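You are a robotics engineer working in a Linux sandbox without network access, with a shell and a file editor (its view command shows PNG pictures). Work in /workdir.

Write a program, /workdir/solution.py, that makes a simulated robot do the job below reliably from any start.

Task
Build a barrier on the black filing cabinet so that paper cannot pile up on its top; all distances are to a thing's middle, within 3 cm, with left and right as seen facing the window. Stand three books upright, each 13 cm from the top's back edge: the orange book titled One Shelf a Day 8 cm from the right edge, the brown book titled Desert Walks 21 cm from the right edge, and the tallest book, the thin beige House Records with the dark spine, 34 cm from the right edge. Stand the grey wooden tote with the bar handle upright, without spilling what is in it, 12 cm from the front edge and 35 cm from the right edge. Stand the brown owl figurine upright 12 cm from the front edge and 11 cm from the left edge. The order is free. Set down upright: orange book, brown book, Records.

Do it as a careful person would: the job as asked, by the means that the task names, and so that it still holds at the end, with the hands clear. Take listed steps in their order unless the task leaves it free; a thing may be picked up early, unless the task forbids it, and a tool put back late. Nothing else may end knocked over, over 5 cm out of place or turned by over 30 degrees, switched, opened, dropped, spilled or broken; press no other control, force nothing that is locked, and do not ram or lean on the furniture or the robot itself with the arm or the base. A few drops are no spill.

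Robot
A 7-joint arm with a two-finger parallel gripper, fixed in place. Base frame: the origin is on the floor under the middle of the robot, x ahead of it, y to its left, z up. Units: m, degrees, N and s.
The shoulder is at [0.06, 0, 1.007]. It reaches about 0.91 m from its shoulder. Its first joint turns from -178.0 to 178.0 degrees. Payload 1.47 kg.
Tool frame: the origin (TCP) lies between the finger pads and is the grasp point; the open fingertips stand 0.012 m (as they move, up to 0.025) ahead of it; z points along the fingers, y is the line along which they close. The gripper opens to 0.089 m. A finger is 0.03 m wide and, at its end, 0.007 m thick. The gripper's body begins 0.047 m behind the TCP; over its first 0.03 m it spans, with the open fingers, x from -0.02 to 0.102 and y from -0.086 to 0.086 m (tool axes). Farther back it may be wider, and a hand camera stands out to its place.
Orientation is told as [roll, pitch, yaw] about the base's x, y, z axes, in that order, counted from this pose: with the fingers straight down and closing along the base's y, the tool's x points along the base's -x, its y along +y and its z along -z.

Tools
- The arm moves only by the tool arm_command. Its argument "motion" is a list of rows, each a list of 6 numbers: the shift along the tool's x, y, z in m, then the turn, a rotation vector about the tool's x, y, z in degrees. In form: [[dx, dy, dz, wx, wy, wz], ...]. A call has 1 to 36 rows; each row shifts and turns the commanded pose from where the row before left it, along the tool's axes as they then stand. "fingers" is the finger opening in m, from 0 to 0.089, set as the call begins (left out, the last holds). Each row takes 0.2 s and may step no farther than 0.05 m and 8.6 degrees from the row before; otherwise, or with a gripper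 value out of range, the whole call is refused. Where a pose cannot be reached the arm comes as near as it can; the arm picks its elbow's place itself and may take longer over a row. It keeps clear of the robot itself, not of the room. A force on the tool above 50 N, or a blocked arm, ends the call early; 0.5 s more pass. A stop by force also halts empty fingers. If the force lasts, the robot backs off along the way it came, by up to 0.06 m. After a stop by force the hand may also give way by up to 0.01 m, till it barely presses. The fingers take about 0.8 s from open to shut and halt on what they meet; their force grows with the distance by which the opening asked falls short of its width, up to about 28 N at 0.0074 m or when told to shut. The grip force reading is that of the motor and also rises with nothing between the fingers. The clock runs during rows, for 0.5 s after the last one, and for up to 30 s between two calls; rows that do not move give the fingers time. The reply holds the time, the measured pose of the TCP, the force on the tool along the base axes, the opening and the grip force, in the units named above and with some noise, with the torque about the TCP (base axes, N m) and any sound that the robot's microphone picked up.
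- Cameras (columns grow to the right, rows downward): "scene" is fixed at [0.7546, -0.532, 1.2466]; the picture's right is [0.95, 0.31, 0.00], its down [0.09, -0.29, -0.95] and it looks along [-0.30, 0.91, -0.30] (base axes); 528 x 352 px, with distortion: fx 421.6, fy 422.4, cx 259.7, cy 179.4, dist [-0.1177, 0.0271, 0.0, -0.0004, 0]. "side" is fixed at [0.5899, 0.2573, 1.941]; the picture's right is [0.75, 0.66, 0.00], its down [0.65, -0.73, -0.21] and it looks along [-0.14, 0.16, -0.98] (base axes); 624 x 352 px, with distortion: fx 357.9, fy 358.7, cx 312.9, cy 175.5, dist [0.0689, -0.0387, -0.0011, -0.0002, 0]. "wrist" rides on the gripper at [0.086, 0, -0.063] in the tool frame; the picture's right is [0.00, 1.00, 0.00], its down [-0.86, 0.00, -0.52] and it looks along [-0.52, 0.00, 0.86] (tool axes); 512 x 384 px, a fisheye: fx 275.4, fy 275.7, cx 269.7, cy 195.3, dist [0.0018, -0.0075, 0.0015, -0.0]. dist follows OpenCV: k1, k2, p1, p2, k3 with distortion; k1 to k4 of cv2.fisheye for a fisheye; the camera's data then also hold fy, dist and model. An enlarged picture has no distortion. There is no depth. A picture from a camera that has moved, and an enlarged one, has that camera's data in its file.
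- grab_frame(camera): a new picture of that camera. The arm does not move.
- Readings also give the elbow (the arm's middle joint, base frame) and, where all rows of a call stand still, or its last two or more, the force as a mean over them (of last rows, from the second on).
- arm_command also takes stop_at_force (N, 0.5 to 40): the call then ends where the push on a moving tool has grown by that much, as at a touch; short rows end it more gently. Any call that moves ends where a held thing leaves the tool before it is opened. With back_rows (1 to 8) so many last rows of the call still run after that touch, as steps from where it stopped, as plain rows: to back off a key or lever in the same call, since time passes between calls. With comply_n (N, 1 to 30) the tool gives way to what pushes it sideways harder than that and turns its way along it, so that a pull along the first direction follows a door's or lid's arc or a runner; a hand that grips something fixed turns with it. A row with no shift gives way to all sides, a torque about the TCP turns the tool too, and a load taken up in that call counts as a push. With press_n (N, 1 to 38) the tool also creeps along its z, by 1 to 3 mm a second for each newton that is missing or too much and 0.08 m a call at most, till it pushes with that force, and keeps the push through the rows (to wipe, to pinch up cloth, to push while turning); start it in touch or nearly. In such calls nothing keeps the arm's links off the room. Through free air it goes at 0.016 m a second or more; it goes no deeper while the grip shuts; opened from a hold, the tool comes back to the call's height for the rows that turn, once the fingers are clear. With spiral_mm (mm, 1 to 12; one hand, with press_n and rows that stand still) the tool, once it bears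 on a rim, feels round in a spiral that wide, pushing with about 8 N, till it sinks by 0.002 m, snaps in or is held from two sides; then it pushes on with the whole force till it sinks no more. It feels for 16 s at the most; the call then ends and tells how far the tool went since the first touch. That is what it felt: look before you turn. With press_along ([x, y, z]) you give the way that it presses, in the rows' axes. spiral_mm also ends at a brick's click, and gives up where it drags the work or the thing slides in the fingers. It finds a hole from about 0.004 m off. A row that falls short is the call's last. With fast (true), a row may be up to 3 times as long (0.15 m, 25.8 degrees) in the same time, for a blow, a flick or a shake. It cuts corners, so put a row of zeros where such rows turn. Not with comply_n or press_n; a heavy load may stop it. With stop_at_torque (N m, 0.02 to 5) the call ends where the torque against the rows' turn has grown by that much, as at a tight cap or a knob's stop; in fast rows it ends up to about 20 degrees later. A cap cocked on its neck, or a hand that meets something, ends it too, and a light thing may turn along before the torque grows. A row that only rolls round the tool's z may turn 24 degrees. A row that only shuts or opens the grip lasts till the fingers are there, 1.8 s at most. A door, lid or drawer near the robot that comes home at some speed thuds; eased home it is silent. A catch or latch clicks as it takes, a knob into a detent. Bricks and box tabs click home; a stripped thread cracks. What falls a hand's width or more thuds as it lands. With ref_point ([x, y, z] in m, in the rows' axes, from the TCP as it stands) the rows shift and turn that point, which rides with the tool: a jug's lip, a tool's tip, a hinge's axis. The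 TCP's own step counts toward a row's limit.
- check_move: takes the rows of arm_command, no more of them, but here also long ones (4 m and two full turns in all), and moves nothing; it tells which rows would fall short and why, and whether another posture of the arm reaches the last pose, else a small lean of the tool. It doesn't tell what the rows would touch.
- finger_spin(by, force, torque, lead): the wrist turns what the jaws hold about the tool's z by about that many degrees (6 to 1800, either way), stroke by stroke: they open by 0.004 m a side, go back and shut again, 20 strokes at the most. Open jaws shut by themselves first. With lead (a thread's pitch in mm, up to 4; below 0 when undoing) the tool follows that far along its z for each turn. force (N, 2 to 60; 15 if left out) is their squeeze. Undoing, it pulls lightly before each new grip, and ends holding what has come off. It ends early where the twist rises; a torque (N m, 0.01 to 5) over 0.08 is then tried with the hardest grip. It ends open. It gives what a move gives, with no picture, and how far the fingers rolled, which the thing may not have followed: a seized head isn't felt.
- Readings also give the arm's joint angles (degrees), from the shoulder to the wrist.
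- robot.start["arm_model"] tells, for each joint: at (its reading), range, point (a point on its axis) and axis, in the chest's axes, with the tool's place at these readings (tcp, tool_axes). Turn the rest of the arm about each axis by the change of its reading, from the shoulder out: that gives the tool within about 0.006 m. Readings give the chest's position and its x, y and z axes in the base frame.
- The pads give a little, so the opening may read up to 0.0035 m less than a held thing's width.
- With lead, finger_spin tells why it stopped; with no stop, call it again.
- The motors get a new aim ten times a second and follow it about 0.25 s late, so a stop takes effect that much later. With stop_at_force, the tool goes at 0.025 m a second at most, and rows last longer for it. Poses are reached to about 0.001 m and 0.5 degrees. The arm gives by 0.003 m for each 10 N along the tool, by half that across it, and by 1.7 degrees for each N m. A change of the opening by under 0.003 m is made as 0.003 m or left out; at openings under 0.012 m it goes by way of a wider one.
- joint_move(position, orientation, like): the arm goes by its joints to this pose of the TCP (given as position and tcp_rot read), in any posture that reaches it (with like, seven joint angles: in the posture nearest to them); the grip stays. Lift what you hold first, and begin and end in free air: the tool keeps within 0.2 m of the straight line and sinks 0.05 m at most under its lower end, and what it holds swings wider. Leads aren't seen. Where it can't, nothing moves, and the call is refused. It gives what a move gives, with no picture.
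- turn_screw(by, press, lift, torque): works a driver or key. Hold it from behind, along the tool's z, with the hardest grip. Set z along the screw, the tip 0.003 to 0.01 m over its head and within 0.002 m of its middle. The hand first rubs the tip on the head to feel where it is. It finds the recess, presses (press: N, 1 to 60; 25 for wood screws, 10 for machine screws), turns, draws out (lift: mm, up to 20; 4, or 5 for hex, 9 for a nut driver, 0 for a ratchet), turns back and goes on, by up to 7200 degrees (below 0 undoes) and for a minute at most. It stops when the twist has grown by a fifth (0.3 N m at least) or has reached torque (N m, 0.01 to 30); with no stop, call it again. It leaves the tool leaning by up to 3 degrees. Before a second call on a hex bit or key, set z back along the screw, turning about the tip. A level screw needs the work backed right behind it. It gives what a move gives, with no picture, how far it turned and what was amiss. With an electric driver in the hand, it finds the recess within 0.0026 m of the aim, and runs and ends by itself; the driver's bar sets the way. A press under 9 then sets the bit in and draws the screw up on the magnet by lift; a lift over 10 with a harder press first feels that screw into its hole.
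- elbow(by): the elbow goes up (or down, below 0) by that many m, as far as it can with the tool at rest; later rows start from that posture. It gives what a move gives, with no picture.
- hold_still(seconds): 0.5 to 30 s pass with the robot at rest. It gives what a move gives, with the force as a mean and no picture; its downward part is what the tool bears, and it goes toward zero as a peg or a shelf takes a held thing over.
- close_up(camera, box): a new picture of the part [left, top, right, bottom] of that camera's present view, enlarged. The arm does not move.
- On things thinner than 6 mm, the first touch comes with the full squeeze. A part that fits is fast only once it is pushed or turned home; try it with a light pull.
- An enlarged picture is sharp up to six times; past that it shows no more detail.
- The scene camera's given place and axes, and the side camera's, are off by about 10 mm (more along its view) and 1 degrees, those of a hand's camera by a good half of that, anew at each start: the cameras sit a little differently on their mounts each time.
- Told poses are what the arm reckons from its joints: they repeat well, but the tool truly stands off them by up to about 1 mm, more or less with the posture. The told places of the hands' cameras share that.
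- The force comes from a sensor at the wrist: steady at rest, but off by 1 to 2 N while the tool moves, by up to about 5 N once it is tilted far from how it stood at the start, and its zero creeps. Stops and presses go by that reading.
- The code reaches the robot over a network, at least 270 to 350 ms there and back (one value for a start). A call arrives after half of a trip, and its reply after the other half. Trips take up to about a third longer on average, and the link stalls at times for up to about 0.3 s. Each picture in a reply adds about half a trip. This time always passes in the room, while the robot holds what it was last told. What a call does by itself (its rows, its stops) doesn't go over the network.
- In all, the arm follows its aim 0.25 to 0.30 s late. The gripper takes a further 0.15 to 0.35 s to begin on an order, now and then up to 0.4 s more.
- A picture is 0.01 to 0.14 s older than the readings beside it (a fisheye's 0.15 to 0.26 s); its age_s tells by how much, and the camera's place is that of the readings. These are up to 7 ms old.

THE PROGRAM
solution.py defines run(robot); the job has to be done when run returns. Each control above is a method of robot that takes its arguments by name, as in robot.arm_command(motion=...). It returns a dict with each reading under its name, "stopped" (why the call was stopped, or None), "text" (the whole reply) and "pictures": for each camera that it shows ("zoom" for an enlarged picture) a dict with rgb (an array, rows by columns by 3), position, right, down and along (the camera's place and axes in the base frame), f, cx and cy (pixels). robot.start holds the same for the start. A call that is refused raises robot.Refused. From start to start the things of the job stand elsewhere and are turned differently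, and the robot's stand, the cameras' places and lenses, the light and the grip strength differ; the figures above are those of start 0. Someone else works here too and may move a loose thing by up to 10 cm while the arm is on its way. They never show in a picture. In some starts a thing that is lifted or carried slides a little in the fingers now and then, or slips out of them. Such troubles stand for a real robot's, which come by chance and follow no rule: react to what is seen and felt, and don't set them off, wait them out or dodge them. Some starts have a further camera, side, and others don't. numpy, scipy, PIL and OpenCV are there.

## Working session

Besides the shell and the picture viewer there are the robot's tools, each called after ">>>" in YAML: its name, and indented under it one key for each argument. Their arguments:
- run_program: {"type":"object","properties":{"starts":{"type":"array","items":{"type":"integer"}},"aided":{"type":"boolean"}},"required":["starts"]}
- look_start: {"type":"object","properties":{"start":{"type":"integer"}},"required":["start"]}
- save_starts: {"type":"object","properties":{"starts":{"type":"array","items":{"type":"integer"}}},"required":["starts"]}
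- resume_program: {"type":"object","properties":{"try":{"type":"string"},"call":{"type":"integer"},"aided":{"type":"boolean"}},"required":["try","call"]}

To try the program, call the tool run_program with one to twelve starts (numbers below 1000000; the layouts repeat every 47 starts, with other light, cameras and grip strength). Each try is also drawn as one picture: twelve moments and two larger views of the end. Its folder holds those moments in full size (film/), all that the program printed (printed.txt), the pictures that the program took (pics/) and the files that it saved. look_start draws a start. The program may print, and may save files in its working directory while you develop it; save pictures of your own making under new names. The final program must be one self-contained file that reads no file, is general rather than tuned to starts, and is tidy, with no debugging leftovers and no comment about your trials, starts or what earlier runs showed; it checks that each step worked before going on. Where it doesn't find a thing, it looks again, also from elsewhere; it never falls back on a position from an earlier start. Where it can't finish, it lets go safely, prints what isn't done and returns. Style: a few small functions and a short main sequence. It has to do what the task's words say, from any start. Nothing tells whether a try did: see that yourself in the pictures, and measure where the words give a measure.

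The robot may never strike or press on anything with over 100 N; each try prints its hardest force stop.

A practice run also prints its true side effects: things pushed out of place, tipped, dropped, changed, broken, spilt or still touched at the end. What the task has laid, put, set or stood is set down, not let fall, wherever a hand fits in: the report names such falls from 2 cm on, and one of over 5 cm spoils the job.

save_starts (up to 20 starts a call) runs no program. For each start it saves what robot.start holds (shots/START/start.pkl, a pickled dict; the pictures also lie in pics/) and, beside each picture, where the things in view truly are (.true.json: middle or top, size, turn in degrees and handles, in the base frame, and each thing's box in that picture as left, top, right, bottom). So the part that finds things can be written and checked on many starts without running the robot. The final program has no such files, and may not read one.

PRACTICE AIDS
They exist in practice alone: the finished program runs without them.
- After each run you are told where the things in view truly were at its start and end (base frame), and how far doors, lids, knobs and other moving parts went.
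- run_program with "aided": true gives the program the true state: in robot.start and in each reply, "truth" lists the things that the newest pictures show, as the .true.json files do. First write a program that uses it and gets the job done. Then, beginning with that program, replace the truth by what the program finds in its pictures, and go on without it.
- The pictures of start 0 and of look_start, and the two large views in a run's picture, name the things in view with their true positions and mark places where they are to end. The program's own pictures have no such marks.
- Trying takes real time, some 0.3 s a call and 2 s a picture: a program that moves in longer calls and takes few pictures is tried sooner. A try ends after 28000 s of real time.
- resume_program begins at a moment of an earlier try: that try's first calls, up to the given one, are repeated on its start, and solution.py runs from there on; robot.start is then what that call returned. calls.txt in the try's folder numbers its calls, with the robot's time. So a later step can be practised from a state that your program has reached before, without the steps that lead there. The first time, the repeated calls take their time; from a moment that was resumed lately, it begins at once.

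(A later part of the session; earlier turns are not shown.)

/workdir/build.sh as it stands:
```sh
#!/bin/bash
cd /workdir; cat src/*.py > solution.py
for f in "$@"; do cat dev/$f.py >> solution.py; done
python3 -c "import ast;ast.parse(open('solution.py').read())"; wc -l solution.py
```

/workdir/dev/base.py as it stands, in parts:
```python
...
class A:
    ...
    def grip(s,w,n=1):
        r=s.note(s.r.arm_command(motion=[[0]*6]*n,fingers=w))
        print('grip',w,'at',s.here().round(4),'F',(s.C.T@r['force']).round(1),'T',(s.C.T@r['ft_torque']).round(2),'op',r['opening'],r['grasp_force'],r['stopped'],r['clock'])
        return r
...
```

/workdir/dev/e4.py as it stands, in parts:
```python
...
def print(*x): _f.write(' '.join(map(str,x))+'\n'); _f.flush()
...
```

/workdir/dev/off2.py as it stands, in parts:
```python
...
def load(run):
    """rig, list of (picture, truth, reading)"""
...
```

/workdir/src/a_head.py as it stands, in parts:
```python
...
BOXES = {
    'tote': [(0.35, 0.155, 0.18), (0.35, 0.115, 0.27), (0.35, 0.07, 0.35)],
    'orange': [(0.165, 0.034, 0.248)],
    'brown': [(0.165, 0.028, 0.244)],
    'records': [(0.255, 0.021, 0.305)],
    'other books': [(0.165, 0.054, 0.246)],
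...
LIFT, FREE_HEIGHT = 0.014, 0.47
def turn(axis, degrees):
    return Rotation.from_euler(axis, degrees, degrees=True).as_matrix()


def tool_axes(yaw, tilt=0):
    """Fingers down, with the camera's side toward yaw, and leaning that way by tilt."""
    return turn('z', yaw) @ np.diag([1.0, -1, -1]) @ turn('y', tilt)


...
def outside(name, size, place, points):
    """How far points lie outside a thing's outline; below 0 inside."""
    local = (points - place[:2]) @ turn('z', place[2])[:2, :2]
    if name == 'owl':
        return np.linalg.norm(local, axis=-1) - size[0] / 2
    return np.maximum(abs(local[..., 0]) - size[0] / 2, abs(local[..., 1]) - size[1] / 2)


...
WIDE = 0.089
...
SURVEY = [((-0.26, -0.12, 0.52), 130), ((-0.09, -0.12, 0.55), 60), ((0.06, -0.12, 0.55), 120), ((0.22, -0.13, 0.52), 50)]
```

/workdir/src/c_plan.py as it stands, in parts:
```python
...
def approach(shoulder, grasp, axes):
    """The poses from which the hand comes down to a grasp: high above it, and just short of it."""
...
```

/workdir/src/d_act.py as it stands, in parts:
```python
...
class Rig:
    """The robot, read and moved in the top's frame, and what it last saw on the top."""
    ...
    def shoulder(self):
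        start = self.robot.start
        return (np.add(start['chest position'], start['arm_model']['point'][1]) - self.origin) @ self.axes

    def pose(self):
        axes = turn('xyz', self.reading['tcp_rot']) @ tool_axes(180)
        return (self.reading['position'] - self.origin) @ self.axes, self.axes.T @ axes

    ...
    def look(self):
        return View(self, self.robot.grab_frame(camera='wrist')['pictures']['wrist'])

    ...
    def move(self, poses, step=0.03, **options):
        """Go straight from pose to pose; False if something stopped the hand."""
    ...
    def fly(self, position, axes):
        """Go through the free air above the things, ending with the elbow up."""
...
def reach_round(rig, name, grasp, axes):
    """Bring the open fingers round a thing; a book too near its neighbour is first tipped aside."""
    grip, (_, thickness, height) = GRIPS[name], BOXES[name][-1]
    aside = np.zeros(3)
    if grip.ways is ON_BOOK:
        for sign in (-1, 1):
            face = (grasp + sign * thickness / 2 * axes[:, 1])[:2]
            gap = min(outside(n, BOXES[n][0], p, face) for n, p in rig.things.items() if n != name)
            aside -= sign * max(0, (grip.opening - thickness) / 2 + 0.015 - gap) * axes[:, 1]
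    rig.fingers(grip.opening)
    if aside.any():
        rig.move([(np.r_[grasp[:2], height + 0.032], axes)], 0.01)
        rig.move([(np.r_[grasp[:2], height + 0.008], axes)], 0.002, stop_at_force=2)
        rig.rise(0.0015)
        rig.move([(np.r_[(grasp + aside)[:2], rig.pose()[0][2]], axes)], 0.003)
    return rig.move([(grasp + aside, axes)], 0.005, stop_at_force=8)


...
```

```bash
cd /workdir && for f in dev/hook.py dev/aid.py dev/off.py dev/off2.py dev/tp.py dev/t1.py dev/t2.py dev/data.py; do echo "#### $f"; cat $f; done; ls runs shots | head -100
```

```text
#### dev/hook.py


# ---- development harness
import pickle as _pickle, time as _time
_out = open('out.txt', 'w'); _log = []; _truth = {}
np.set_printoptions(precision=3, suppress=True, linewidth=200)
def say(*x): _out.write(' '.join(map(str, x)) + '\n'); _out.flush()
_NAMES={('hardback book',.034):'orange',('hardback book',.028):'brown',('hardback book',.03):'grey1',('hardback book',.022):'grey2',('record book',.021):'records',('wooden tote',.35):'tote',('owl figurine',.06):'owl',('granite wedge',.144):'wedge'}
_frame = []
def _note(r):
    for t in r.get('truth') or []:
        if t['name'] == 'filing cabinet top' and not _frame: _frame.extend([np.array(t['top']), turn('z', t['yaw'])])
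    for t in r.get('truth') or []:
        n = _NAMES.get((t['name'], t.get('size', [0])[0]))
        if n and _frame:
            p = (np.array(t['centre']) - _frame[0]) @ _frame[1]
            new = np.array([p[0], p[1], t['yaw'] + 45, p[2], t['tilt']])
            if n not in _truth or abs(new - _truth[n])[[0, 1, 3]].max() > .0025 or new[4] != _truth[n][4]: say('    *', n, new)
            _truth[n] = new
class _Spy:
    def __init__(s, robot): s._r = robot; s.start = robot.start; s.Refused = robot.Refused; s.rig = None; _note(robot.start); _log.append(robot.start)
    def __getattr__(s, name):
        def call(**kw):
            try: r = getattr(s._r, name)(**kw)
            except s.Refused as e:
                say('REFUSED', name, e); raise
            r['call'] = (name, kw); _log.append(r); _note(r)
            if 'position' in r:
                o, c = (s.rig.origin, s.rig.axes)
                extra = [l for l in r['text'].split('\n') if l.split(':')[0] not in r]
                say(len(_log) - 1, name[:3], len(kw.get('motion', [])), {k: v for k, v in kw.items() if k in ('fingers', 'stop_at_force')} or '', ((r['position'] - o) @ c * 1000).round().astype(int), 'F', (np.array(r['force']) @ c).round(1), 'T', (np.array(r['ft_torque']) @ c).round(2), r['opening'], r['grasp_force'], np.round(r['joint angles']).astype(int) if name == 'joint_move' else '', r['clock'], (r['stopped'] or '')[:60], extra or '')
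            return r
        return call
_Rig = Rig
class Rig(_Rig):
    def __init__(s, robot): robot.rig = s; super().__init__(robot)
_run = run
def run(robot):
    try: _run(_Spy(robot))
    finally: _pickle.dump(_log, open('log.pkl', 'wb'))
def true_things():
    t = {n: _truth[n][:3] + [0, 0, 90 * (n in ('orange', 'brown', 'records'))] for n in ('tote', 'orange', 'brown', 'records', 'owl')}
    t['owl'][2] = 0
    t['other books'] = np.array([-.1585, .092, 90])
    return t
#### dev/aid.py
def find_top(rig):
    position, axes = rig.pose()
    rig.move([(np.r_[position[:2], FREE_HEIGHT], axes)], fingers=WIDE)
    out = position - rig.shoulder()
    heading = np.degrees(np.arctan2(out[1], out[0]))
    rig.fly(rig.shoulder() * [1, 1, 0] + turn('z', heading) @ [0.38, 0, 0.58], tool_axes(heading, 36))
    rig.look()
    rig.origin, rig.axes = _frame
def survey(rig):
    say('SURVEY')
    for position, yaw in SURVEY:
        rig.fly(np.array(position), tool_axes(yaw, 31)); rig.look()
    rig.things = true_things()
    rig.clutter = (PLAN[...,0]<-.249)&(PLAN[...,1]<.232)&((PLAN[...,1]+.002)/.234>(-.249-PLAN[...,0])/.144)
def still_there(rig, name):
    say('LASTLOOK', name)
    rig.look()
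    return np.linalg.norm(true_things()[name][:2] - rig.things[name][:2]) < .005
#### dev/off.py
import sys,os,time; sys.path.insert(0,'/workdir')
import importlib.util
D={}; exec(open('/workdir/dev/data.py').read(),D)
from mont import mont
for f in ('a_head','b_see'): exec(open(f'/workdir/src/{f}.py').read())
np.set_printoptions(precision=1,suppress=True,linewidth=200)
class FakeRig:
    def __init__(s,O,C): s.origin,s.axes,s.mount=O,C,np.zeros(6)
def truth(t):
    o={}
    for n,k,d in [('tote','tote',0),('orange','orange',90),('brown','brown',90),('records','record',90),('owl','owl',0)]:
        if k in t: o[n]=np.array([t[k][0],t[k][1],t[k][3]+d])
    if 'grey1' in t and 'grey2' in t: o['other books']=np.array([(t['grey1'][0]+.015+t['grey2'][0]-.011)/2,t['grey1'][1],90])
    return o
def err(p,t): return np.array([(p[0]-t[0])*1000,(p[1]-t[1])*1000,(p[2]-t[2]+90)%180-90])
#### dev/off2.py
exec(open('/workdir/dev/off.py').read())
import pickle
_N={('hardback book',.034):'orange',('hardback book',.028):'brown',('record book',.021):'records',('wooden tote',.35):'tote',('owl figurine',.06):'owl'}
def load(run):
    """rig, list of (picture, truth, reading)"""
    log=pickle.load(open(f'/workdir/runs/{run}/log.pkl','rb'))
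    top=[t for r in log for t in r.get('truth') or [] if t['name']=='filing cabinet top'][0]
    O,C=np.array(top['top']),turn('z',top['yaw']); T={'other books':np.array([-.1585,.092,90])}; out=[]
    for i,r in enumerate(log):
        if 'position' in r: last=r
        for t in r.get('truth') or []:
            n=_N.get((t['name'],t.get('size',[0])[0]))
            if n:
                p=(np.array(t['centre'])-O)@C; T[n]=np.array([p[0],p[1],0 if n=='owl' else t['yaw']+45+90*(n!='tote')])
        if i and 'wrist' in (r.get('pictures') or {}): out.append((r['pictures']['wrist'],dict(T),(np.array(last['position'])-O)@C))
    return FakeRig(O,C),out
#### dev/tp.py
exec(open('/workdir/dev/off.py').read()); exec(open('/workdir/src/c_plan.py').read())
import json,glob,pickle
def layout(s):
    th=[t for f in glob.glob(f'/workdir/shots/{s}/pics/*.true.json') for t in json.load(open(f))['things']]
    top=[t for t in th if t['name'].startswith('filing cabinet top')][0]; O=np.array(top['top']);C=turn('z',top['yaw'])
    owl=[t for t in th if t['name']=='owl figurine']
    if not owl: return None
    return (np.array([.06,0,1.007])-O)@C,((np.array(owl[0]['centre'])-O)@C)[:2]
def base(owl):
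    return {'tote':np.array([-.155,-.127,-8]),'orange':np.array([-.041,.089,90]),'brown':np.array([-.0735,.092,90]),'records':np.array([-.233,.103,90]),'other books':np.array([-.1585,.092,90]),'owl':np.array([*owl,0.])}
clutter=(PLAN[...,0]<-.249)&(PLAN[...,1]<.232)&((PLAN[...,1]+.002)/.234>(-.249-PLAN[...,0])/.144)
def sim(S,things,draw=None):
    out=[]
    def bring(n,t,slack=.012):
        t0=time.time()
        if np.linalg.norm(things[n][:2]-t)<slack: return True
        r=plan(S,things,clutter,n,np.array(t),slack)
        if r[0] is None: out.append(f'{n}:none'); return False
        if draw is not None: draw.append(pic(things,n,r[0]))
        things[n]=np.array([*r[0][-1][0][:2],r[4]]); out.append(f'{n[:3]}{r[2]}c{r[1]:.0f}m{r[3]*1000:.0f}>{things[n][0]*100:.0f},{things[n][1]*100:.0f},{r[4]:.0f}'.replace(' ','')); return True
    if not bring('owl',GOALS['owl']):
        if not bring('tote',(.2,.02),.06):
            bring('owl',(.335,-.205),.03); bring('tote',(.2,.02),.06)
        bring('owl',GOALS['owl'])
    bring('tote',(.21,-.165),.04)
    for n in ('orange','brown','records','tote'): bring(n,GOALS[n])
    return out
def pic(things,name,poses):
    im=np.full((300,420,3),255,np.uint8); px=lambda p:(np.asarray(p)[...,:2]*[500,-500]+[210,150]).round().astype(np.int32)
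    cv2.rectangle(im,px(-HALF_TOP),px(HALF_TOP),(0,0,0))
    for p in PLAN[clutter]: cv2.circle(im,px(p),1,(200,200,200),-1)
    def box(n,p,c):
        l,w,_=BOXES[n][0]; cv2.polylines(im,[px(placed(p,[(-l/2,-w/2,0),(l/2,-w/2,0),(l/2,w/2,0),(-l/2,w/2,0)]))],True,c)
    y0=np.degrees(np.arctan2(*poses[0][1][1::-1,1]))
    for t,a in poses[::3]+poses[-1:]: box(name,[t[0],t[1],things[name][2]+np.degrees(np.arctan2(*a[1::-1,1]))-y0],(255,190,120))
    for n,p in things.items(): box(n,p,(0,0,200))
    cv2.polylines(im,[px([t for t,a in poses])],False,(0,128,0))
    return im
if __name__=='__main__':
    ims=[]
    for s in sys.argv[1:]:
        L=layout(s)
        if L is None: continue
        d=[]; print(s,(L[0][:2]*100).round(),(L[1]*100).round(),*sim(L[0],base(L[1]),d),flush=True)
        ims+=d
    mont(ims[:16],'/workdir/v/o.png',4)
#### dev/t1.py
exec(open('/workdir/dev/off.py').read())
for run in ['007_start%d'%i for i in (1,3,7,13,19,23,25,28)]:
    pics,O,C,log=D['load'](run)
    rig=FakeRig(O,C)
    w=[(View(rig,p),t) for c,p,_,t in pics if c=='wrist']
    for idx in ([2,4,6],[-5,-3,-1]):
        T=truth(w[idx[-1]][1]); views=[w[i][0] for i in idx]
        things={}; t0=time.time(); s=''
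        for n in list(LOOKS)[1:]:
            p,sc=find(n,views,things); things[n]=p
            s+=f' {n[:3]} {sc:.2f} {err(p,T[n])}'
        print(run[4:],s,'%.1fs'%(time.time()-t0))
#### dev/t2.py
exec(open('/workdir/dev/off.py').read())
for run in ['007_start%d'%i for i in (1,3,7,13,19,23,25,28)]:
    pics,O,C,log=D['load'](run)
    rig=FakeRig(O,C)
    w=[(View(rig,p),t) for c,p,_,t in pics if c=='wrist']
    T=truth(w[6][1])
    for i in range(2,9):
        s=''
        for n in ['tote','orange','brown','records']:
            p,sc=find(n,[w[i][0]],{})
            s+=f' {n[:3]} {sc:.2f} {str(err(p,T[n])):24s}'
        print(run[4:],i,s)
#### dev/data.py
import pickle,numpy as np,cv2
from scipy.spatial.transform import Rotation as Rot
exec(open('/workdir/dev/base.py').read().split('class A')[0])
NAMES={('hardback book',.034):'orange',('hardback book',.028):'brown',('hardback book',.03):'grey1',('hardback book',.022):'grey2',('record book',.021):'record',('wooden tote',.35):'tote',('owl figurine',.06):'owl',('granite wedge',.144):'wedge'}
def proj(c,P):
    q=(np.atleast_2d(P)-c['position'])@np.array([c['right'],c['down'],c['along']]).T
    m=c.get('model'); k=c.get('dist')
    if m=='fisheye':
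        r=np.hypot(q[:,0],q[:,1])+1e-9; t=np.arctan2(r,q[:,2]); d=t*(1+k[0]*t**2+k[1]*t**4+k[2]*t**6+k[3]*t**8)
        x,y=q[:,0]/r*d,q[:,1]/r*d
    else:
        x,y=q[:,0]/q[:,2],q[:,1]/q[:,2]
        if m=='radial':
            r2=x*x+y*y; s=1+k[0]*r2+k[1]*r2**2+k[4]*r2**3
            x,y=x*s+2*k[2]*x*y+k[3]*(r2+2*x*x),y*s+k[2]*(r2+2*y*y)+2*k[3]*x*y
    return np.c_[c['f']*x+c['cx'],c.get('fy',c['f'])*y+c['cy']]
def load(run):
    """list of (camera name, picture, last readings, truth in top frame), O, C"""
    log=pickle.load(open(f'/workdir/runs/{run}/log.pkl','rb'))
    out=[];last=None;world={};O=C=None
    for r in log:
        if 'position' in r: last=r
        for t in r.get('truth') or []:
            if t['name']=='filing cabinet top': O=np.array(t['top']);C=rz(t['yaw'])
        for t in r.get('truth') or []:
            n=NAMES.get((t['name'],t.get('size',[0])[0]))
            if n: world[n]=np.r_[C.T@(np.array(t['centre'])-O),t['yaw']+45,t['tilt']]
        for c,p in (r.get('pictures') or {}).items():
            out.append((c,p,last,dict(world)))
    return out,O,C,log
def fk(model,q):
    """frames after each joint: list of (R,t) mapping start-pose chest coordinates to the present ones"""
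    R=np.eye(3);t=np.zeros(3);out=[]
    for p,a,q0,q1 in zip(model['point'],model['axis'],model['at'],q):
        p=np.array(p);M=Rot.from_rotvec(np.array(a)/np.linalg.norm(a)*np.radians(q1-q0)).as_matrix()
        t=R@(p-M@p)+t;R=R@M;out.append((R@p+t+[0,0,1.007],R@np.array(a)))
    return out
runs:
004_start2
005_start2
006_start0
006_start11
006_start12
006_start4
007_start1
007_start13
007_start19
007_start23
007_start25
007_start28
007_start3
007_start7
008_start13
009_start13

shots:
0
1
10
1000
11
12
13
14
15
16
18
19
2
20
20001
21
22
23
24
25
26
27
28
29
3
30
300002
31
32
33
34
35
36
37
38
39
4
40
41
42
43
45
46
52
6
64
7
8
9
```

```bash
cd /workdir && ls runs/009_start13 runs/009_start13/pics | head -40; cat runs/009_start13/calls.txt | head -40; ls v | head -50; cat dev/mont.py mont.py 2>/dev/null; ls
```

```text
runs/009_start13:
calls.txt
film
film.png
log.pkl
out.txt
pics
printed.txt
solution.py

runs/009_start13/pics:
000_scene.json
000_scene.png
000_side.json
000_side.png
000_wrist.json
000_wrist.png
004_wrist.json
004_wrist.png
006_wrist.json
006_wrist.png
009_wrist.json
009_wrist.png
011_wrist.json
011_wrist.png
014_wrist.json
014_wrist.png
018_wrist.json
018_wrist.png
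042_wrist.json
042_wrist.png
044_wrist.json
044_wrist.png
047_wrist.json
047_wrist.png
049_wrist.json
049_wrist.png
053_wrist.json
053_wrist.png
076_wrist.json
1 1.7 s arm_command
2 5.7 s joint_move
3 6.0 s grab_frame
4 9.6 s joint_move
5 9.9 s grab_frame
6 13.0 s joint_move
7 13.3 s grab_frame
8 16.3 s joint_move
9 16.6 s grab_frame
10 19.0 s joint_move
11 19.4 s grab_frame
12 36.0 s joint_move
13 39.6 s arm_command
14 39.9 s grab_frame
15 41.1 s arm_command
16 45.6 s arm_command
17 47.7 s arm_command
18 49.4 s arm_command
19 52.5 s arm_command
20 55.2 s arm_command
21 56.8 s arm_command
22 58.0 s arm_command
23 59.0 s arm_command
24 60.0 s arm_command
25 61.1 s arm_command
26 62.2 s arm_command
27 63.2 s arm_command
28 65.7 s arm_command
29 67.9 s arm_command
30 71.2 s arm_command
31 73.5 s joint_move
32 73.8 s grab_frame
33 76.3 s joint_move
34 76.7 s grab_frame
35 79.6 s joint_move
36 80.0 s grab_frame
37 82.4 s joint_move
38 82.7 s grab_frame
39 92.0 s joint_move
40 95.2 s arm_command
a.png
b.png
c.png
o.png
p1.txt
p2.txt
sv_007_start1.png
sv_007_start13.png
sv_007_start28.png
import sys,cv2,numpy as np
def mont(files,out,cols,w=None,scale=1):
    ims=[cv2.imread(f) if isinstance(f,str) else f for f in files]
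    ims=[i for i in ims if i is not None]
    if scale!=1: ims=[cv2.resize(i,None,fx=scale,fy=scale,interpolation=cv2.INTER_CUBIC if scale>1 else cv2.INTER_AREA) for i in ims]
    H=max(i.shape[0] for i in ims);W=max(i.shape[1] for i in ims)
    rows=(len(ims)+cols-1)//cols
    M=np.zeros((rows*H,cols*W,3),np.uint8)
    for k,i in enumerate(ims):
        M[k//cols*H:k//cols*H+i.shape[0],k%cols*W:k%cols*W+i.shape[1]]=i
    cv2.imwrite(out,M)
if __name__=='__main__':
    mont(sys.argv[4:],sys.argv[1],int(sys.argv[2]),scale=float(sys.argv[3]))
build.sh
dev
lg.sh
mont.py
pics
runs
shots
solution.py
src
start0
summ.py
v
```

View /workdir/start0/pics/000_scene.png

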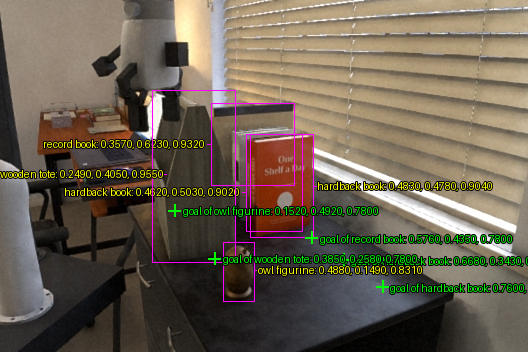

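View /workdir/start0/pics/000_side.png

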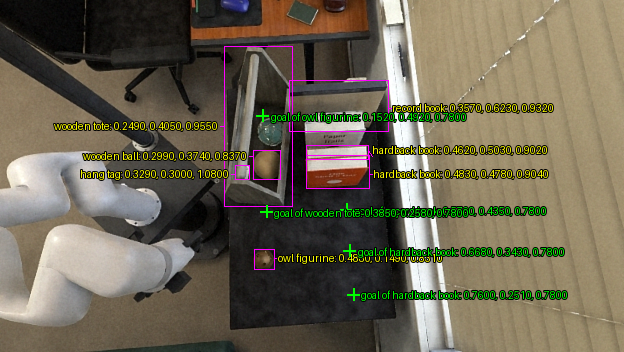

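```bash
cd /workdir && P=runs/009_start13/pics; python3 mont.py v/a.png 3 1 $P/004_wrist.png $P/006_wrist.png $P/009_wrist.png $P/011_wrist.png $P/014_wrist.png $P/018_wrist.png; head -50 runs/009_start13/out.txt | cut -c1-200
```

```text
    * orange [-0.041  0.089  0.     0.124  0.   ]
    * brown [-0.074  0.092  0.     0.122  0.   ]
    * records [-0.233  0.103  0.     0.152  0.   ]
    * tote [-0.155 -0.128 -8.     0.175  0.   ]
    * owl [  0.365  -0.035 150.      0.051   0.   ]
1 arm 5 {'fingers': 0.089} [391 -26 471] F [-0.1  0.1  0. ] T [-0.01 -0.02  0.  ] 0.0887 0.1  1.7  
2 joi 0  [439 -30 580] F [-0.5  0.   0.2] T [ 0.02 -0.04  0.01] 0.0887 0.1 [ -4 -29   0  91   0  81   0] 5.7  
SURVEY
4 joi 0  [-259 -119  520] F [-0.1 -0.1  0. ] T [ 0.02 -0.01  0.  ] 0.0887 0.2 [ 74 -10   0  84   6  75 -11] 9.6  
6 joi 0  [ -90 -120  550] F [-0.4 -0.2  0.1] T [ 0.01 -0.03 -0.01] 0.0887 0.1 [ 50 -11  16  76 -21  94  47] 13.0  
8 joi 0  [  60 -120  550] F [-0.1 -0.2  0.2] T [ 0.01 -0.01  0.  ] 0.0887 0.0 [ 42 -13 -14  78  19  92 -43] 16.3  
10 joi 0  [ 220 -130  520] F [-0.1 -0.1  0.3] T [0.01 0.01 0.01] 0.0887 0.2 [ 27 -15  -5  88 -10  76  17] 19.0  
PLAN owl (inf,)
PLAN tote (inf,)
PLAN owl (np.float64(46.98169662971108), (0, 0, 0), np.float64(0.0001329009077414428), np.float64(0.0))
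12 joi 0  [ 243 -207  470] F [ 0.3 -0.3  0.3] T [0.02 0.04 0.  ] 0.0887 0.0 [ 18   0  -9  68   0 111  54] 36.0  
13 arm 13  [365 -36 147] F [-0.1 -0.1 -0.1] T [ 0.02 -0.01  0.  ] 0.0887 0.0  39.6  
LASTLOOK owl
15 arm 1 {'fingers': 0.089} [365 -36 148] F [-0.1 -0.1  0.3] T [ 0.01 -0.01  0.  ] 0.0887 0.0  41.1  
16 arm 18 {'stop_at_force': 8} [365 -35  58] F [-0.1 -0.   0.3] T [ 0.   -0.01  0.  ] 0.0887 0.1  45.6  
17 arm 1 {'fingers': 0} [365 -35  58] F [ 0.1 -0.1  0.4] T [0.01 0.01 0.  ] 0.0595 27.6  47.7  
    * owl [  0.365  -0.035 151.      0.064   0.   ]
18 arm 4  [365 -35  71] F [-0.1  0.1 -2.8] T [-0.01 -0.    0.  ] 0.0595 27.5  49.4  
    * owl [  0.325  -0.076 151.      0.066   0.   ]
19 arm 4 {'stop_at_force': 2.25} [325 -76  72] F [-0.   0.1 -2.7] T [-0.01  0.01  0.  ] 0.0595 27.6  52.5  
    * owl [  0.304  -0.103 154.      0.051   0.   ]
20 arm 4 {'stop_at_force': 2.25} [ 304 -102   72] F [-0.2  0.1  0. ] T [-0.02 -0.02  0.  ] 0.0592 0.0  55.2 stopped in row 4: the force on the tool changed by as much a 
    * owl [  0.303  -0.103 154.      0.066   0.   ]
21 arm 4  [ 304 -102   87] F [-0.1 -0.1 -2.5] T [ 0.01 -0.01 -0.01] 0.0565 27.1  56.8  
    * owl [  0.303  -0.103 154.      0.062   0.   ]
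22 arm 1  [ 304 -102   83] F [-0.1  0.1 -2.7] T [-0.02 -0.01  0.  ] 0.0565 27.3  58.0  
    * owl [  0.303  -0.103 154.      0.059   0.   ]
23 arm 1  [ 304 -102   80] F [-0.1  0.1 -2.6] T [-0.02 -0.01  0.  ] 0.0565 27.3  59.0  
    * owl [  0.304  -0.102 154.      0.056   0.   ]
24 arm 1  [ 305 -102   77] F [-0.1  0.1 -2.6] T [-0.01 -0.01  0.  ] 0.0565 26.4  60.0  
    * owl [  0.304  -0.102 154.      0.053   0.   ]
25 arm 1  [ 305 -102   74] F [-0.   0.1 -2.7] T [-0.01 -0.    0.  ] 0.0565 27.3  61.1  
26 arm 1  [ 305 -101   72] F [-0.1 -0.1 -0.7] T [-0.03 -0.    0.01] 0.0565 27.4  62.2  
27 arm 1  [ 305 -101   72] F [-1.6 -1.9  5. ] T [-0.07  0.01  0.  ] 0.0565 27.5  63.2  
28 arm 1 {'fingers': 0.089} [ 305 -102   72] F [-0.2 -0.1  0.2] T [ 0.01 -0.04  0.  ] 0.0887 0.0  65.7  
29 arm 7  [ 305 -102  159] F [-0.1 -0.   0.1] T [ 0.   -0.01  0.  ] 0.0887 0.1  67.9  
30 arm 12 {'fingers': 0.089} [ 235 -202  468] F [-0.   0.4 -0.4] T [-0.04 -0.    0.01] 0.0887 0.0  71.2  
SURVEY
31 joi 0  [-261 -121  520] F [-0.1  0.3  0.2] T [-0.03 -0.01  0.01] 0.0887 0.2 [ 72 -10   2  84   6  76 -12] 73.5  
33 joi 0  [ -89 -120  551] F [-0.2 -0.2  0. ] T [ 0.03 -0.03  0.  ] 0.0887 0.1 [ 48 -11  18  76 -20  94  46] 76.3  
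35 joi 0  [  61 -120  550] F [ 0.1 -0.2  0.2] T [ 0.01  0.01 -0.01] 0.0887 0.0 [ 44 -13 -16  78  18  92 -43] 79.6  
37 joi 0  [ 220 -130  520] F [-0.3 -0.1  0.2] T [ 0.   -0.01 -0.01] 0.0887 0.0 [ 29 -15  -6  88 -11  77  17] 82.4  
PLAN owl (np.float64(22.765588238191455), (0, 0, 0), np.float64(0.033176623509137124), np.float64(0.0))
39 joi 0  [ 236 -202  470] F [-0.3 -0.1 -0.2] T [ 0.01 -0.02  0.  ] 0.0887 0.0 [ 20   0 -10  69   0 111  55] 92.0  
40 arm 12  [ 305 -102  149] F [0.  0.  0.4] T [ 0.01 -0.01  0.  ] 0.0887 0.0  95.2  
```

View /workdir/v/a.png

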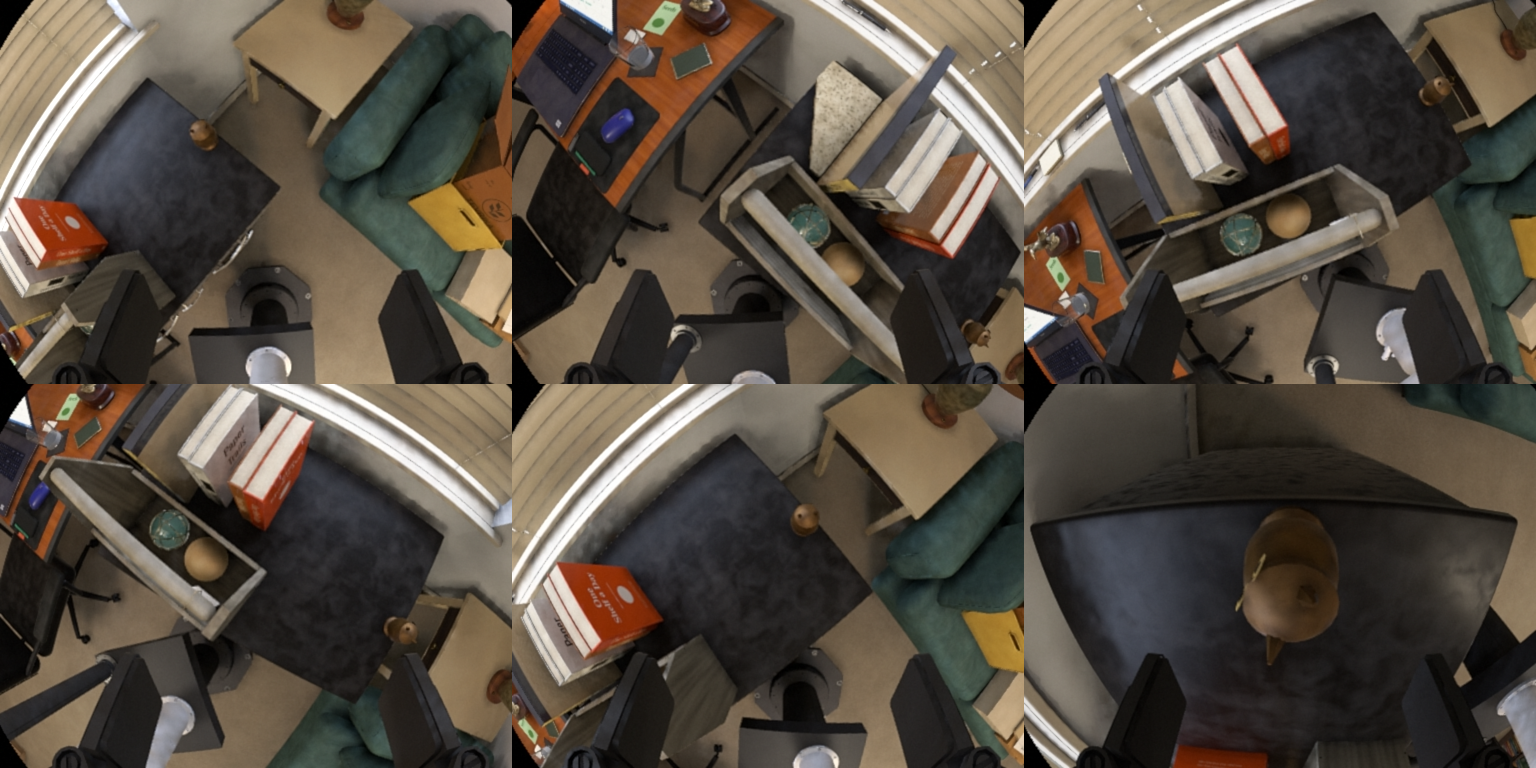

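```bash
cd /workdir && cat dev/e1.py dev/e2.py dev/t3.py; echo; sed -n 1,60p dev/e3.py; python3 -c "import cv2;print(cv2.__version__, hasattr(cv2,'SIFT_create'))"; cat runs/009_start13/pics/006_wrist.json
```

```text
def run(robot):
    a=A(robot); a.frame()
    t=time.time()
    r=a.go(a.here()*[1,1,0]+[0,0,.47])
    print(r['text']); print(list(r), list(r['pictures']))
    a.go([.2,-.15,.47],tool(180))
    a.go([.2,-.15,.40],tool(90))
    r=a.pic('scene'); print(r['text']); print(list(r))
    c=r['pictures']['scene']; x,y=project(c,a.p+[0,0,.12])[0]
    a.go([.2,-.05,.2],tool(90))
    x,y=project(c,a.p+[0,0,.12])[0]
    r=a.zoom('scene',[x-150,y-100,x+150,y+100]); print(r['text']); print({k:v for k,v in r['pictures']['zoom'].items() if k!='rgb'},r['pictures']['zoom']['rgb'].shape)
    a.grip(0.0)
    x2,y2=project(c,a.p+[0,0,.03])[0]
    a.zoom('scene',[x2-60,y2-40,x2+60,y2+40])
    a.go([.2,-.05,.2],tool(170))
    a.zoom('scene',[x2-60,y2-40,x2+60,y2+40])
    a.grip(0.05)
    a.zoom('scene',[x2-60,y2-40,x2+60,y2+40])
    a.grip(0.089)
    a.zoom('scene',[x-150,y-100,x+150,y+100])
    a.go([.2,-.05,.47],tool(90))
    for p,R in [([0.1,-.05,.5],tool(90,25)),([-.1,-.05,.5],tool(90,25)),([-.05,.05,.42],tool(90,30)),([-.05,.05,.42],tool(90,30))]:
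        a.go(p,R); a.pic('wrist')
    r=a.zoom('wrist',[170,100,370,250]);print({k:v for k,v in r['pictures']['zoom'].items() if k!='rgb'},r['pictures']['zoom']['rgb'].shape)
    print(time.time()-t)
    a.save()
def show(a):
    a.pic('side')
    for n,th in [('hardback book',.034),('hardback book',.028)]:
        p,y,t=a.thing(n,th); print('    ',n,th,p.round(4),y,t)
def run(robot):
    a=A(robot); a.frame()
    a.go(a.here()*[1,1,0]+[0,0,.47])
    R=tool(90,15)
    a.go([-.04,-.05,.45],R,fingers=0.06)
    a.go([-.04,.085,.29],R)
    a.go([-.04,.085,.277],R)
    r=a.go([-.04,.085,.25],R,stop_at_force=2,step=.002); print(r['text'])
    r=a.go(a.here(),R)
    z=a.here()[2]
    a.go([-.04,.085,z+.01],R)
    a.go([-.0075,.085,z+.01],R)
    r=a.go([-.0075,.085,.25],R,stop_at_force=2,step=.002); print(r['text'])
    r=a.go(a.here(),R)
    a.go([-.0075,.085,z+.015],R)
    a.go([-.04,.085,z+.015],R)
    a.go([-.04,.085,z+.001],R,step=.005)
    a.zoom('wrist',[150,150,390,383])
    for u in [-.03,-.025,-.02,-.015,-.012]:
        a.go([u,.085,z+.001],R,step=.003)
    a.zoom('wrist',[150,150,390,383]); show(a)
    a.go([-.012,.085,z-.035],R,step=.005,stop_at_force=8)
    a.zoom('wrist',[150,150,390,383]); show(a)
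    a.grip(0.0)
    show(a)
    h=a.here()
    a.go(h+[0,0,.005],R,step=.003)
    a.go(h+[0,0,.015],R,step=.003)
    a.go(h+[0.1,0,.015],R,step=.015)
    show(a)
    a.go(h+[0.1,0,-.015],R,step=.003,stop_at_force=4)
    a.go(a.here(),R)
    show(a)
    a.grip(.06)
    a.go(a.here()+[0,0,.1],R)
    show(a)
    a.save()
exec(open('/workdir/dev/off2.py').read())
rig,w=load('009_start13'); ims=[]
for i in (1,2,3,4,-4,-1):
    v=View(rig,w[i][0]); G=grid((0,0),(.46,.32),.002)
    px=v.pixels(np.dstack([G,np.zeros(G.shape[:2])])).astype(np.float32)
    im=cv2.remap(w[i][0]['rgb'],px,None,cv2.INTER_LINEAR)[::-1,:,::-1].copy()
    im=(255*(im/255.)**.6).astype(np.uint8)
    for h,c in ((np.array([.38,.24]),(0,0,255)),(np.array([.395,.255]),(0,255,0))):
        for sx in(-1,1):
            for sy in (-1,1): cv2.drawMarker(im,(int(230+sx*h[0]*500),int(160+sy*h[1]*500)),c,cv2.MARKER_CROSS,9)
    ims.append(im)
mont(ims,'/workdir/v/o.png',3)

NAMES={'orange':('hardback book',.034),'brown':('hardback book',.028),'grey1':('hardback book',.03),'grey2':('hardback book',.022),'record':('record book',None),'tote':('wooden tote',None),'owl':('owl figurine',None),'wball':('wooden ball',None),'gball':('glass float ball',None),'wedge':('granite wedge',None)}
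def links(S,p,R):
    z=R[:,2]; f=(p-S)/np.linalg.norm(p-S)
    for _ in range(8):
        n=f-z*(f@z); n/=np.linalg.norm(n)
        W=p-.247*z-.076*n
        d=W-S; L=np.linalg.norm(d); e=d/L
        up=np.array([0,0,1.])-e*e[2]; up/=np.linalg.norm(up)
        a=np.clip((L*L+.2976**2-.351**2)/(2*L),-.2976,.2976)
        E=S+a*e+np.sqrt(.2976**2-a*a)*up
        g=(W-E)/np.linalg.norm(W-E); h=up-g*(g@up); h/=np.linalg.norm(h)
        f=g*.9753-h*.2207
    return L
old={}
def show(a,cam='wrist'):
    a.pic(cam)
    for n,k in NAMES.items():
        try: p,y,t=a.thing(*k)
        except IndexError: continue
        if n not in old or np.abs(old[n][0]-p).max()>.002 or old[n][2]!=t:
            print('    *',n,p.round(3),y,t); old[n]=(p,y,t)
def get(a,n): return a.thing(*NAMES[n])
def mint(a,pts,lo=10):
    S=a.C.T@(np.array([.06,0,1.007])-a.O)
    for t in range(lo,45,2):
        if all(links(S,np.array(p),tool(90,t))<.632 for p in pts): return t
    return 44
def lift(a,h=.012):
    a.grip(0.0)
    a.go(a.here()+[0,0,h],step=.004)
def down(a,w,up=.05):
    a.go(a.here()-[0,0,.04],stop_at_force=4,step=.004)
    a.grip(w)
    a.go(a.here()-up*(a.C.T@a.R)[:,2])
def run(robot):
    try: main(robot)
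    finally: pass
def main(robot):
    a=A(robot); a.frame()
    a.go(a.here()*[1,1,0]+[0,0,.45])
    if robot.start['joint angles'][6]>0:
        a.go(a.here(),tool(330))
    a.go([.05,-.1,.46],tool(90,20))
    show(a)
    print('ORANGE')
    o=get(a,'orange')[0]
    t=mint(a,[(.3,.11,.25),(o[0],o[1],.25)]); R=tool(90,t); print('tilt',t)
    a.go([o[0],o[1]-.05,.36],R,fingers=.06); show(a)
    a.go([o[0],o[1]-.01,.30],R); show(a)
    o,oy,_=get(a,'orange'); b=get(a,'brown')[0]
    if np.linalg.norm(o-b)<.05:
        u=b[0]+.0335
        a.go([u,o[1],.28],R)
        a.go([u,o[1],.25],R,stop_at_force=2,step=.002)
        z=a.here()[2]
        a.go([u,o[1],z+.0015],R)
        a.go([u+.027,o[1],z+.0015],R,step=.003)
        a.go([u+.027,o[1],.230],R,step=.005,stop_at_force=8)
    else:
        R=tool(90+oy,t); a.go([*o[:2],.3],R); a.go([*o[:2],.23],R,stop_at_force=8)
4.12.0 True
{"position": [0.1849, 0.5248, 1.3981], "right": [0.9957, -0.0929, 0.0009], "down": [-0.0929, -0.9956, 0.0], "along": [0.0009, -0.0001, -1.0], "f": 275.4, "cx": 269.7, "cy": 195.3, "fy": 275.7, "dist": [0.0018, -0.0075, 0.0015, -0.0], "model": "fisheye", "age_s": 0.192}
```

```bash
cd /workdir && cat > dev/hint.py <<'EOF'
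import json,glob,numpy as np,pickle,os
for s in sorted(map(int,os.listdir('shots'))):
    st=pickle.load(open(f'shots/{s}/start.pkl','rb')); c=st['pictures']['scene']
    th=[t for f in glob.glob(f'shots/{s}/pics/*.true.json') for t in json.load(open(f))['things']]
    top=[t for t in th if t['name'].startswith('filing cabinet top')][0]
    p,a=np.array(c['position']),np.array(c['along']); q=p+a*(.9-p[2])/a[2]
    az=lambda x:np.degrees(np.arctan2(x[1],x[0]-.06))
    print(s,p.round(2),q[:2].round(2),np.round(top['top'][:2],2),'hint %.0f cab %.0f start %.0f'%(az(q),az(top['top']),az(st['position'])), 'side' in st['pictures'])
EOF
python3 dev/hint.py
```

```text
0 [ 0.75 -0.53  1.25] [0.42 0.5 ] [0.45 0.39] hint 55 cab 45 start 10 True
1 [ 0.62 -0.52  1.35] [0.36 0.41] [0.38 0.39] hint 54 cab 51 start 87 True
2 [ 1.16 -0.2   1.27] [0.51 0.32] [0.45 0.39] hint 36 cab 45 start 56 True
3 [ 1.12 -0.15  1.27] [0.43 0.31] [0.38 0.39] hint 40 cab 51 start 23 True
4 [ 1.15 -0.07  1.35] [0.45 0.29] [0.41 0.42] hint 36 cab 50 start 2 True
6 [ 0.45 -0.59  1.29] [0.41 0.52] [0.45 0.39] hint 56 cab 45 start 33 True
7 [ 1.2  -0.13  1.29] [0.53 0.31] [0.45 0.39] hint 33 cab 45 start 37 True
8 [ 0.6  -0.55  1.29] [0.34 0.53] [0.38 0.39] hint 62 cab 51 start 16 True
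9 [ 0.78 -0.79  1.32] [0.35 0.55] [0.38 0.46] hint 62 cab 55 start 44 True
10 [ 0.78 -0.73  1.48] [0.33 0.57] [0.38 0.46] hint 65 cab 55 start 87 True
11 [ 0.85 -0.74  1.32] [0.36 0.65] [0.41 0.49] hint 65 cab 54 start 6 True
12 [ 0.5  -0.54  1.31] [0.45 0.41] [0.48 0.42] hint 47 cab 45 start 89 True
13 [ 0.78 -0.49  1.33] [0.49 0.43] [0.45 0.39] hint 45 cab 45 start -5 True
14 [ 0.67 -0.49  1.25] [0.41 0.61] [0.45 0.46] hint 60 cab 50 start 27 True
15 [ 0.43 -0.57  1.24] [0.38 0.62] [0.41 0.42] hint 62 cab 50 start 6 True
16 [ 0.42 -0.57  1.32] [0.37 0.37] [0.38 0.39] hint 50 cab 51 start 29 True
18 [ 1.09 -0.19  1.27] [0.42 0.32] [0.38 0.38] hint 42 cab 50 start 15 True
19 [0.18 0.27 2.3 ] [0.32 0.39] [0.41 0.42] hint 57 cab 50 start 16 True
20 [ 0.94 -0.82  1.28] [0.41 0.6 ] [0.48 0.42] hint 60 cab 45 start 84 True
21 [ 0.48 -0.59  1.26] [0.42 0.49] [0.45 0.38] hint 54 cab 45 start 92 True
22 [ 0.68 -0.47  1.36] [0.4  0.45] [0.41 0.42] hint 53 cab 50 start 52 True
23 [0.61 0.27 1.9 ] [0.34 0.45] [0.34 0.42] hint 58 cab 56 start 86 True
24 [ 0.56 -0.47  1.34] [0.34 0.59] [0.38 0.46] hint 64 cab 55 start 95 True
25 [ 0.45 -0.9   1.36] [0.42 0.62] [0.41 0.42] hint 60 cab 50 start 64 True
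26 [ 1.29 -0.4   1.51] [0.38 0.34] [0.38 0.39] hint 47 cab 51 start 93 True
27 [ 0.55 -0.58  1.22] [0.33 0.62] [0.38 0.39] hint 66 cab 51 start 97 True
28 [ 0.46 -0.52  1.26] [0.35 0.59] [0.38 0.46] hint 63 cab 55 start 71 True
29 [0.64 0.36 1.91] [0.36 0.4 ] [0.38 0.39] hint 53 cab 51 start 39 True
30 [ 0.52 -0.55  1.25] [0.38 0.58] [0.41 0.42] hint 61 cab 50 start 6 True
31 [ 0.74 -0.48  1.21] [0.41 0.6 ] [0.45 0.46] hint 60 cab 50 start 59 True
32 [ 0.83 -0.73  1.38] [0.36 0.63] [0.41 0.49] hint 64 cab 54 start 44 True
33 [ 1.15 -0.11  1.33] [0.47 0.33] [0.45 0.46] hint 39 cab 50 start 10 True
34 [ 0.91 -0.81  1.39] [0.41 0.46] [0.45 0.39] hint 53 cab 45 start 65 True
35 [0.66 0.43 1.93] [0.43 0.49] [0.45 0.46] hint 53 cab 50 start 36 True
36 [ 0.44 -0.61  1.18] [0.37 0.67] [0.38 0.38] hint 65 cab 50 start 99 True
37 [ 0.5  -0.86  1.31] [0.37 0.67] [0.38 0.46] hint 65 cab 55 start 78 True
38 [ 0.98 -0.4   1.22] [0.46 0.48] [0.48 0.42] hint 50 cab 45 start 73 True
39 [ 0.45 -0.62  1.14] [0.37 0.74] [0.38 0.38] hint 67 cab 50 start 84 True
40 [ 1.11 -0.17  1.32] [0.43 0.3 ] [0.41 0.42] hint 39 cab 50 start 3 True
41 [ 1.17 -0.14  1.34] [0.5  0.31] [0.45 0.39] hint 36 cab 45 start 55 True
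42 [ 1.15 -0.06  1.36] [0.49 0.35] [0.41 0.42] hint 39 cab 50 start 56 True
43 [ 0.64 -0.52  1.26] [0.39 0.51] [0.41 0.42] hint 57 cab 50 start 26 True
45 [ 0.8  -0.78  1.51] [0.33 0.48] [0.38 0.38] hint 61 cab 50 start 89 True
46 [ 0.54 -0.51  1.36] [0.39 0.47] [0.41 0.42] hint 55 cab 50 start 94 True
52 [ 0.83 -0.81  1.35] [0.35 0.58] [0.41 0.42] hint 63 cab 50 start 99 True
64 [ 0.5  -0.57  1.22] [0.45 0.59] [0.48 0.42] hint 56 cab 45 start 87 True
1000 [ 1.13 -0.2   1.34] [0.49 0.33] [0.45 0.39] hint 38 cab 45 start 68 True
20001 [0.43 0.42 2.3 ] [0.3  0.31] [0.38 0.39] hint 52 cab 51 start 54 True
300002 [ 1.03 -0.22  1.37] [0.4  0.32] [0.38 0.39] hint 43 cab 51 start 3 True
```

```bash
cd /workdir && python3 - <<'EOF'
import re
s=open('src/d_act.py').read()
s=s.replace("""            gap = min(outside(n, BOXES[n][0], p, face) for n, p in rig.things.items() if n != name)
""","""            gap = min(outside(n, BOXES[n][0], p, face) for n, p in rig.things.items()
                      if n != name and BOXES[n][0][2] > grip.height - 0.035)
""")
s=s.replace("""    position, axes = rig.pose()
    high, near = approach(rig.shoulder(), position, axes)
    rig.move([(near, axes)], 0.015)
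    rig.move([(high, axes)], fingers=WIDE)
""","""    position, axes = rig.pose()
    high, near = approach(rig.shoulder(), position, axes)
    rig.move([(near[0], axes)], 0.015)
    rig.move([near, high], fingers=WIDE)
""")
open('src/d_act.py','w').write(s)
EOF
cat > dev/gather.py <<'EOF'
def _run(robot):
    rig = Rig(robot)
    position, axes = rig.pose()
    rig.move([(np.r_[position[:2], FREE_HEIGHT], axes)], fingers=WIDE)
    scene = robot.start['pictures']['scene']
    aim = np.add(scene['position'], np.multiply(scene['along'], (0.9 - scene['position'][2]) / scene['along'][2])) - rig.shoulder()
    heading = np.degrees(np.arctan2(aim[1], aim[0]))
    rig.fly(rig.shoulder() * [1, 1, 0] + turn('z', heading) @ [0.38, 0, 0.58], tool_axes(heading, 36))
    rig.look()
    rig.origin, rig.axes = _frame
    for position, yaw in SURVEY:
        rig.fly(np.array(position), tool_axes(yaw, 31)); rig.look()
    rig.fly(np.array([0.05, -0.08, 0.5]), tool_axes(90, 5)); rig.look()
    rig.fly(np.array([-0.05, -0.2, 0.5]), tool_axes(90, 55)); rig.look()
EOF
./build.sh hook gather
```

```text
493 solution.py
```

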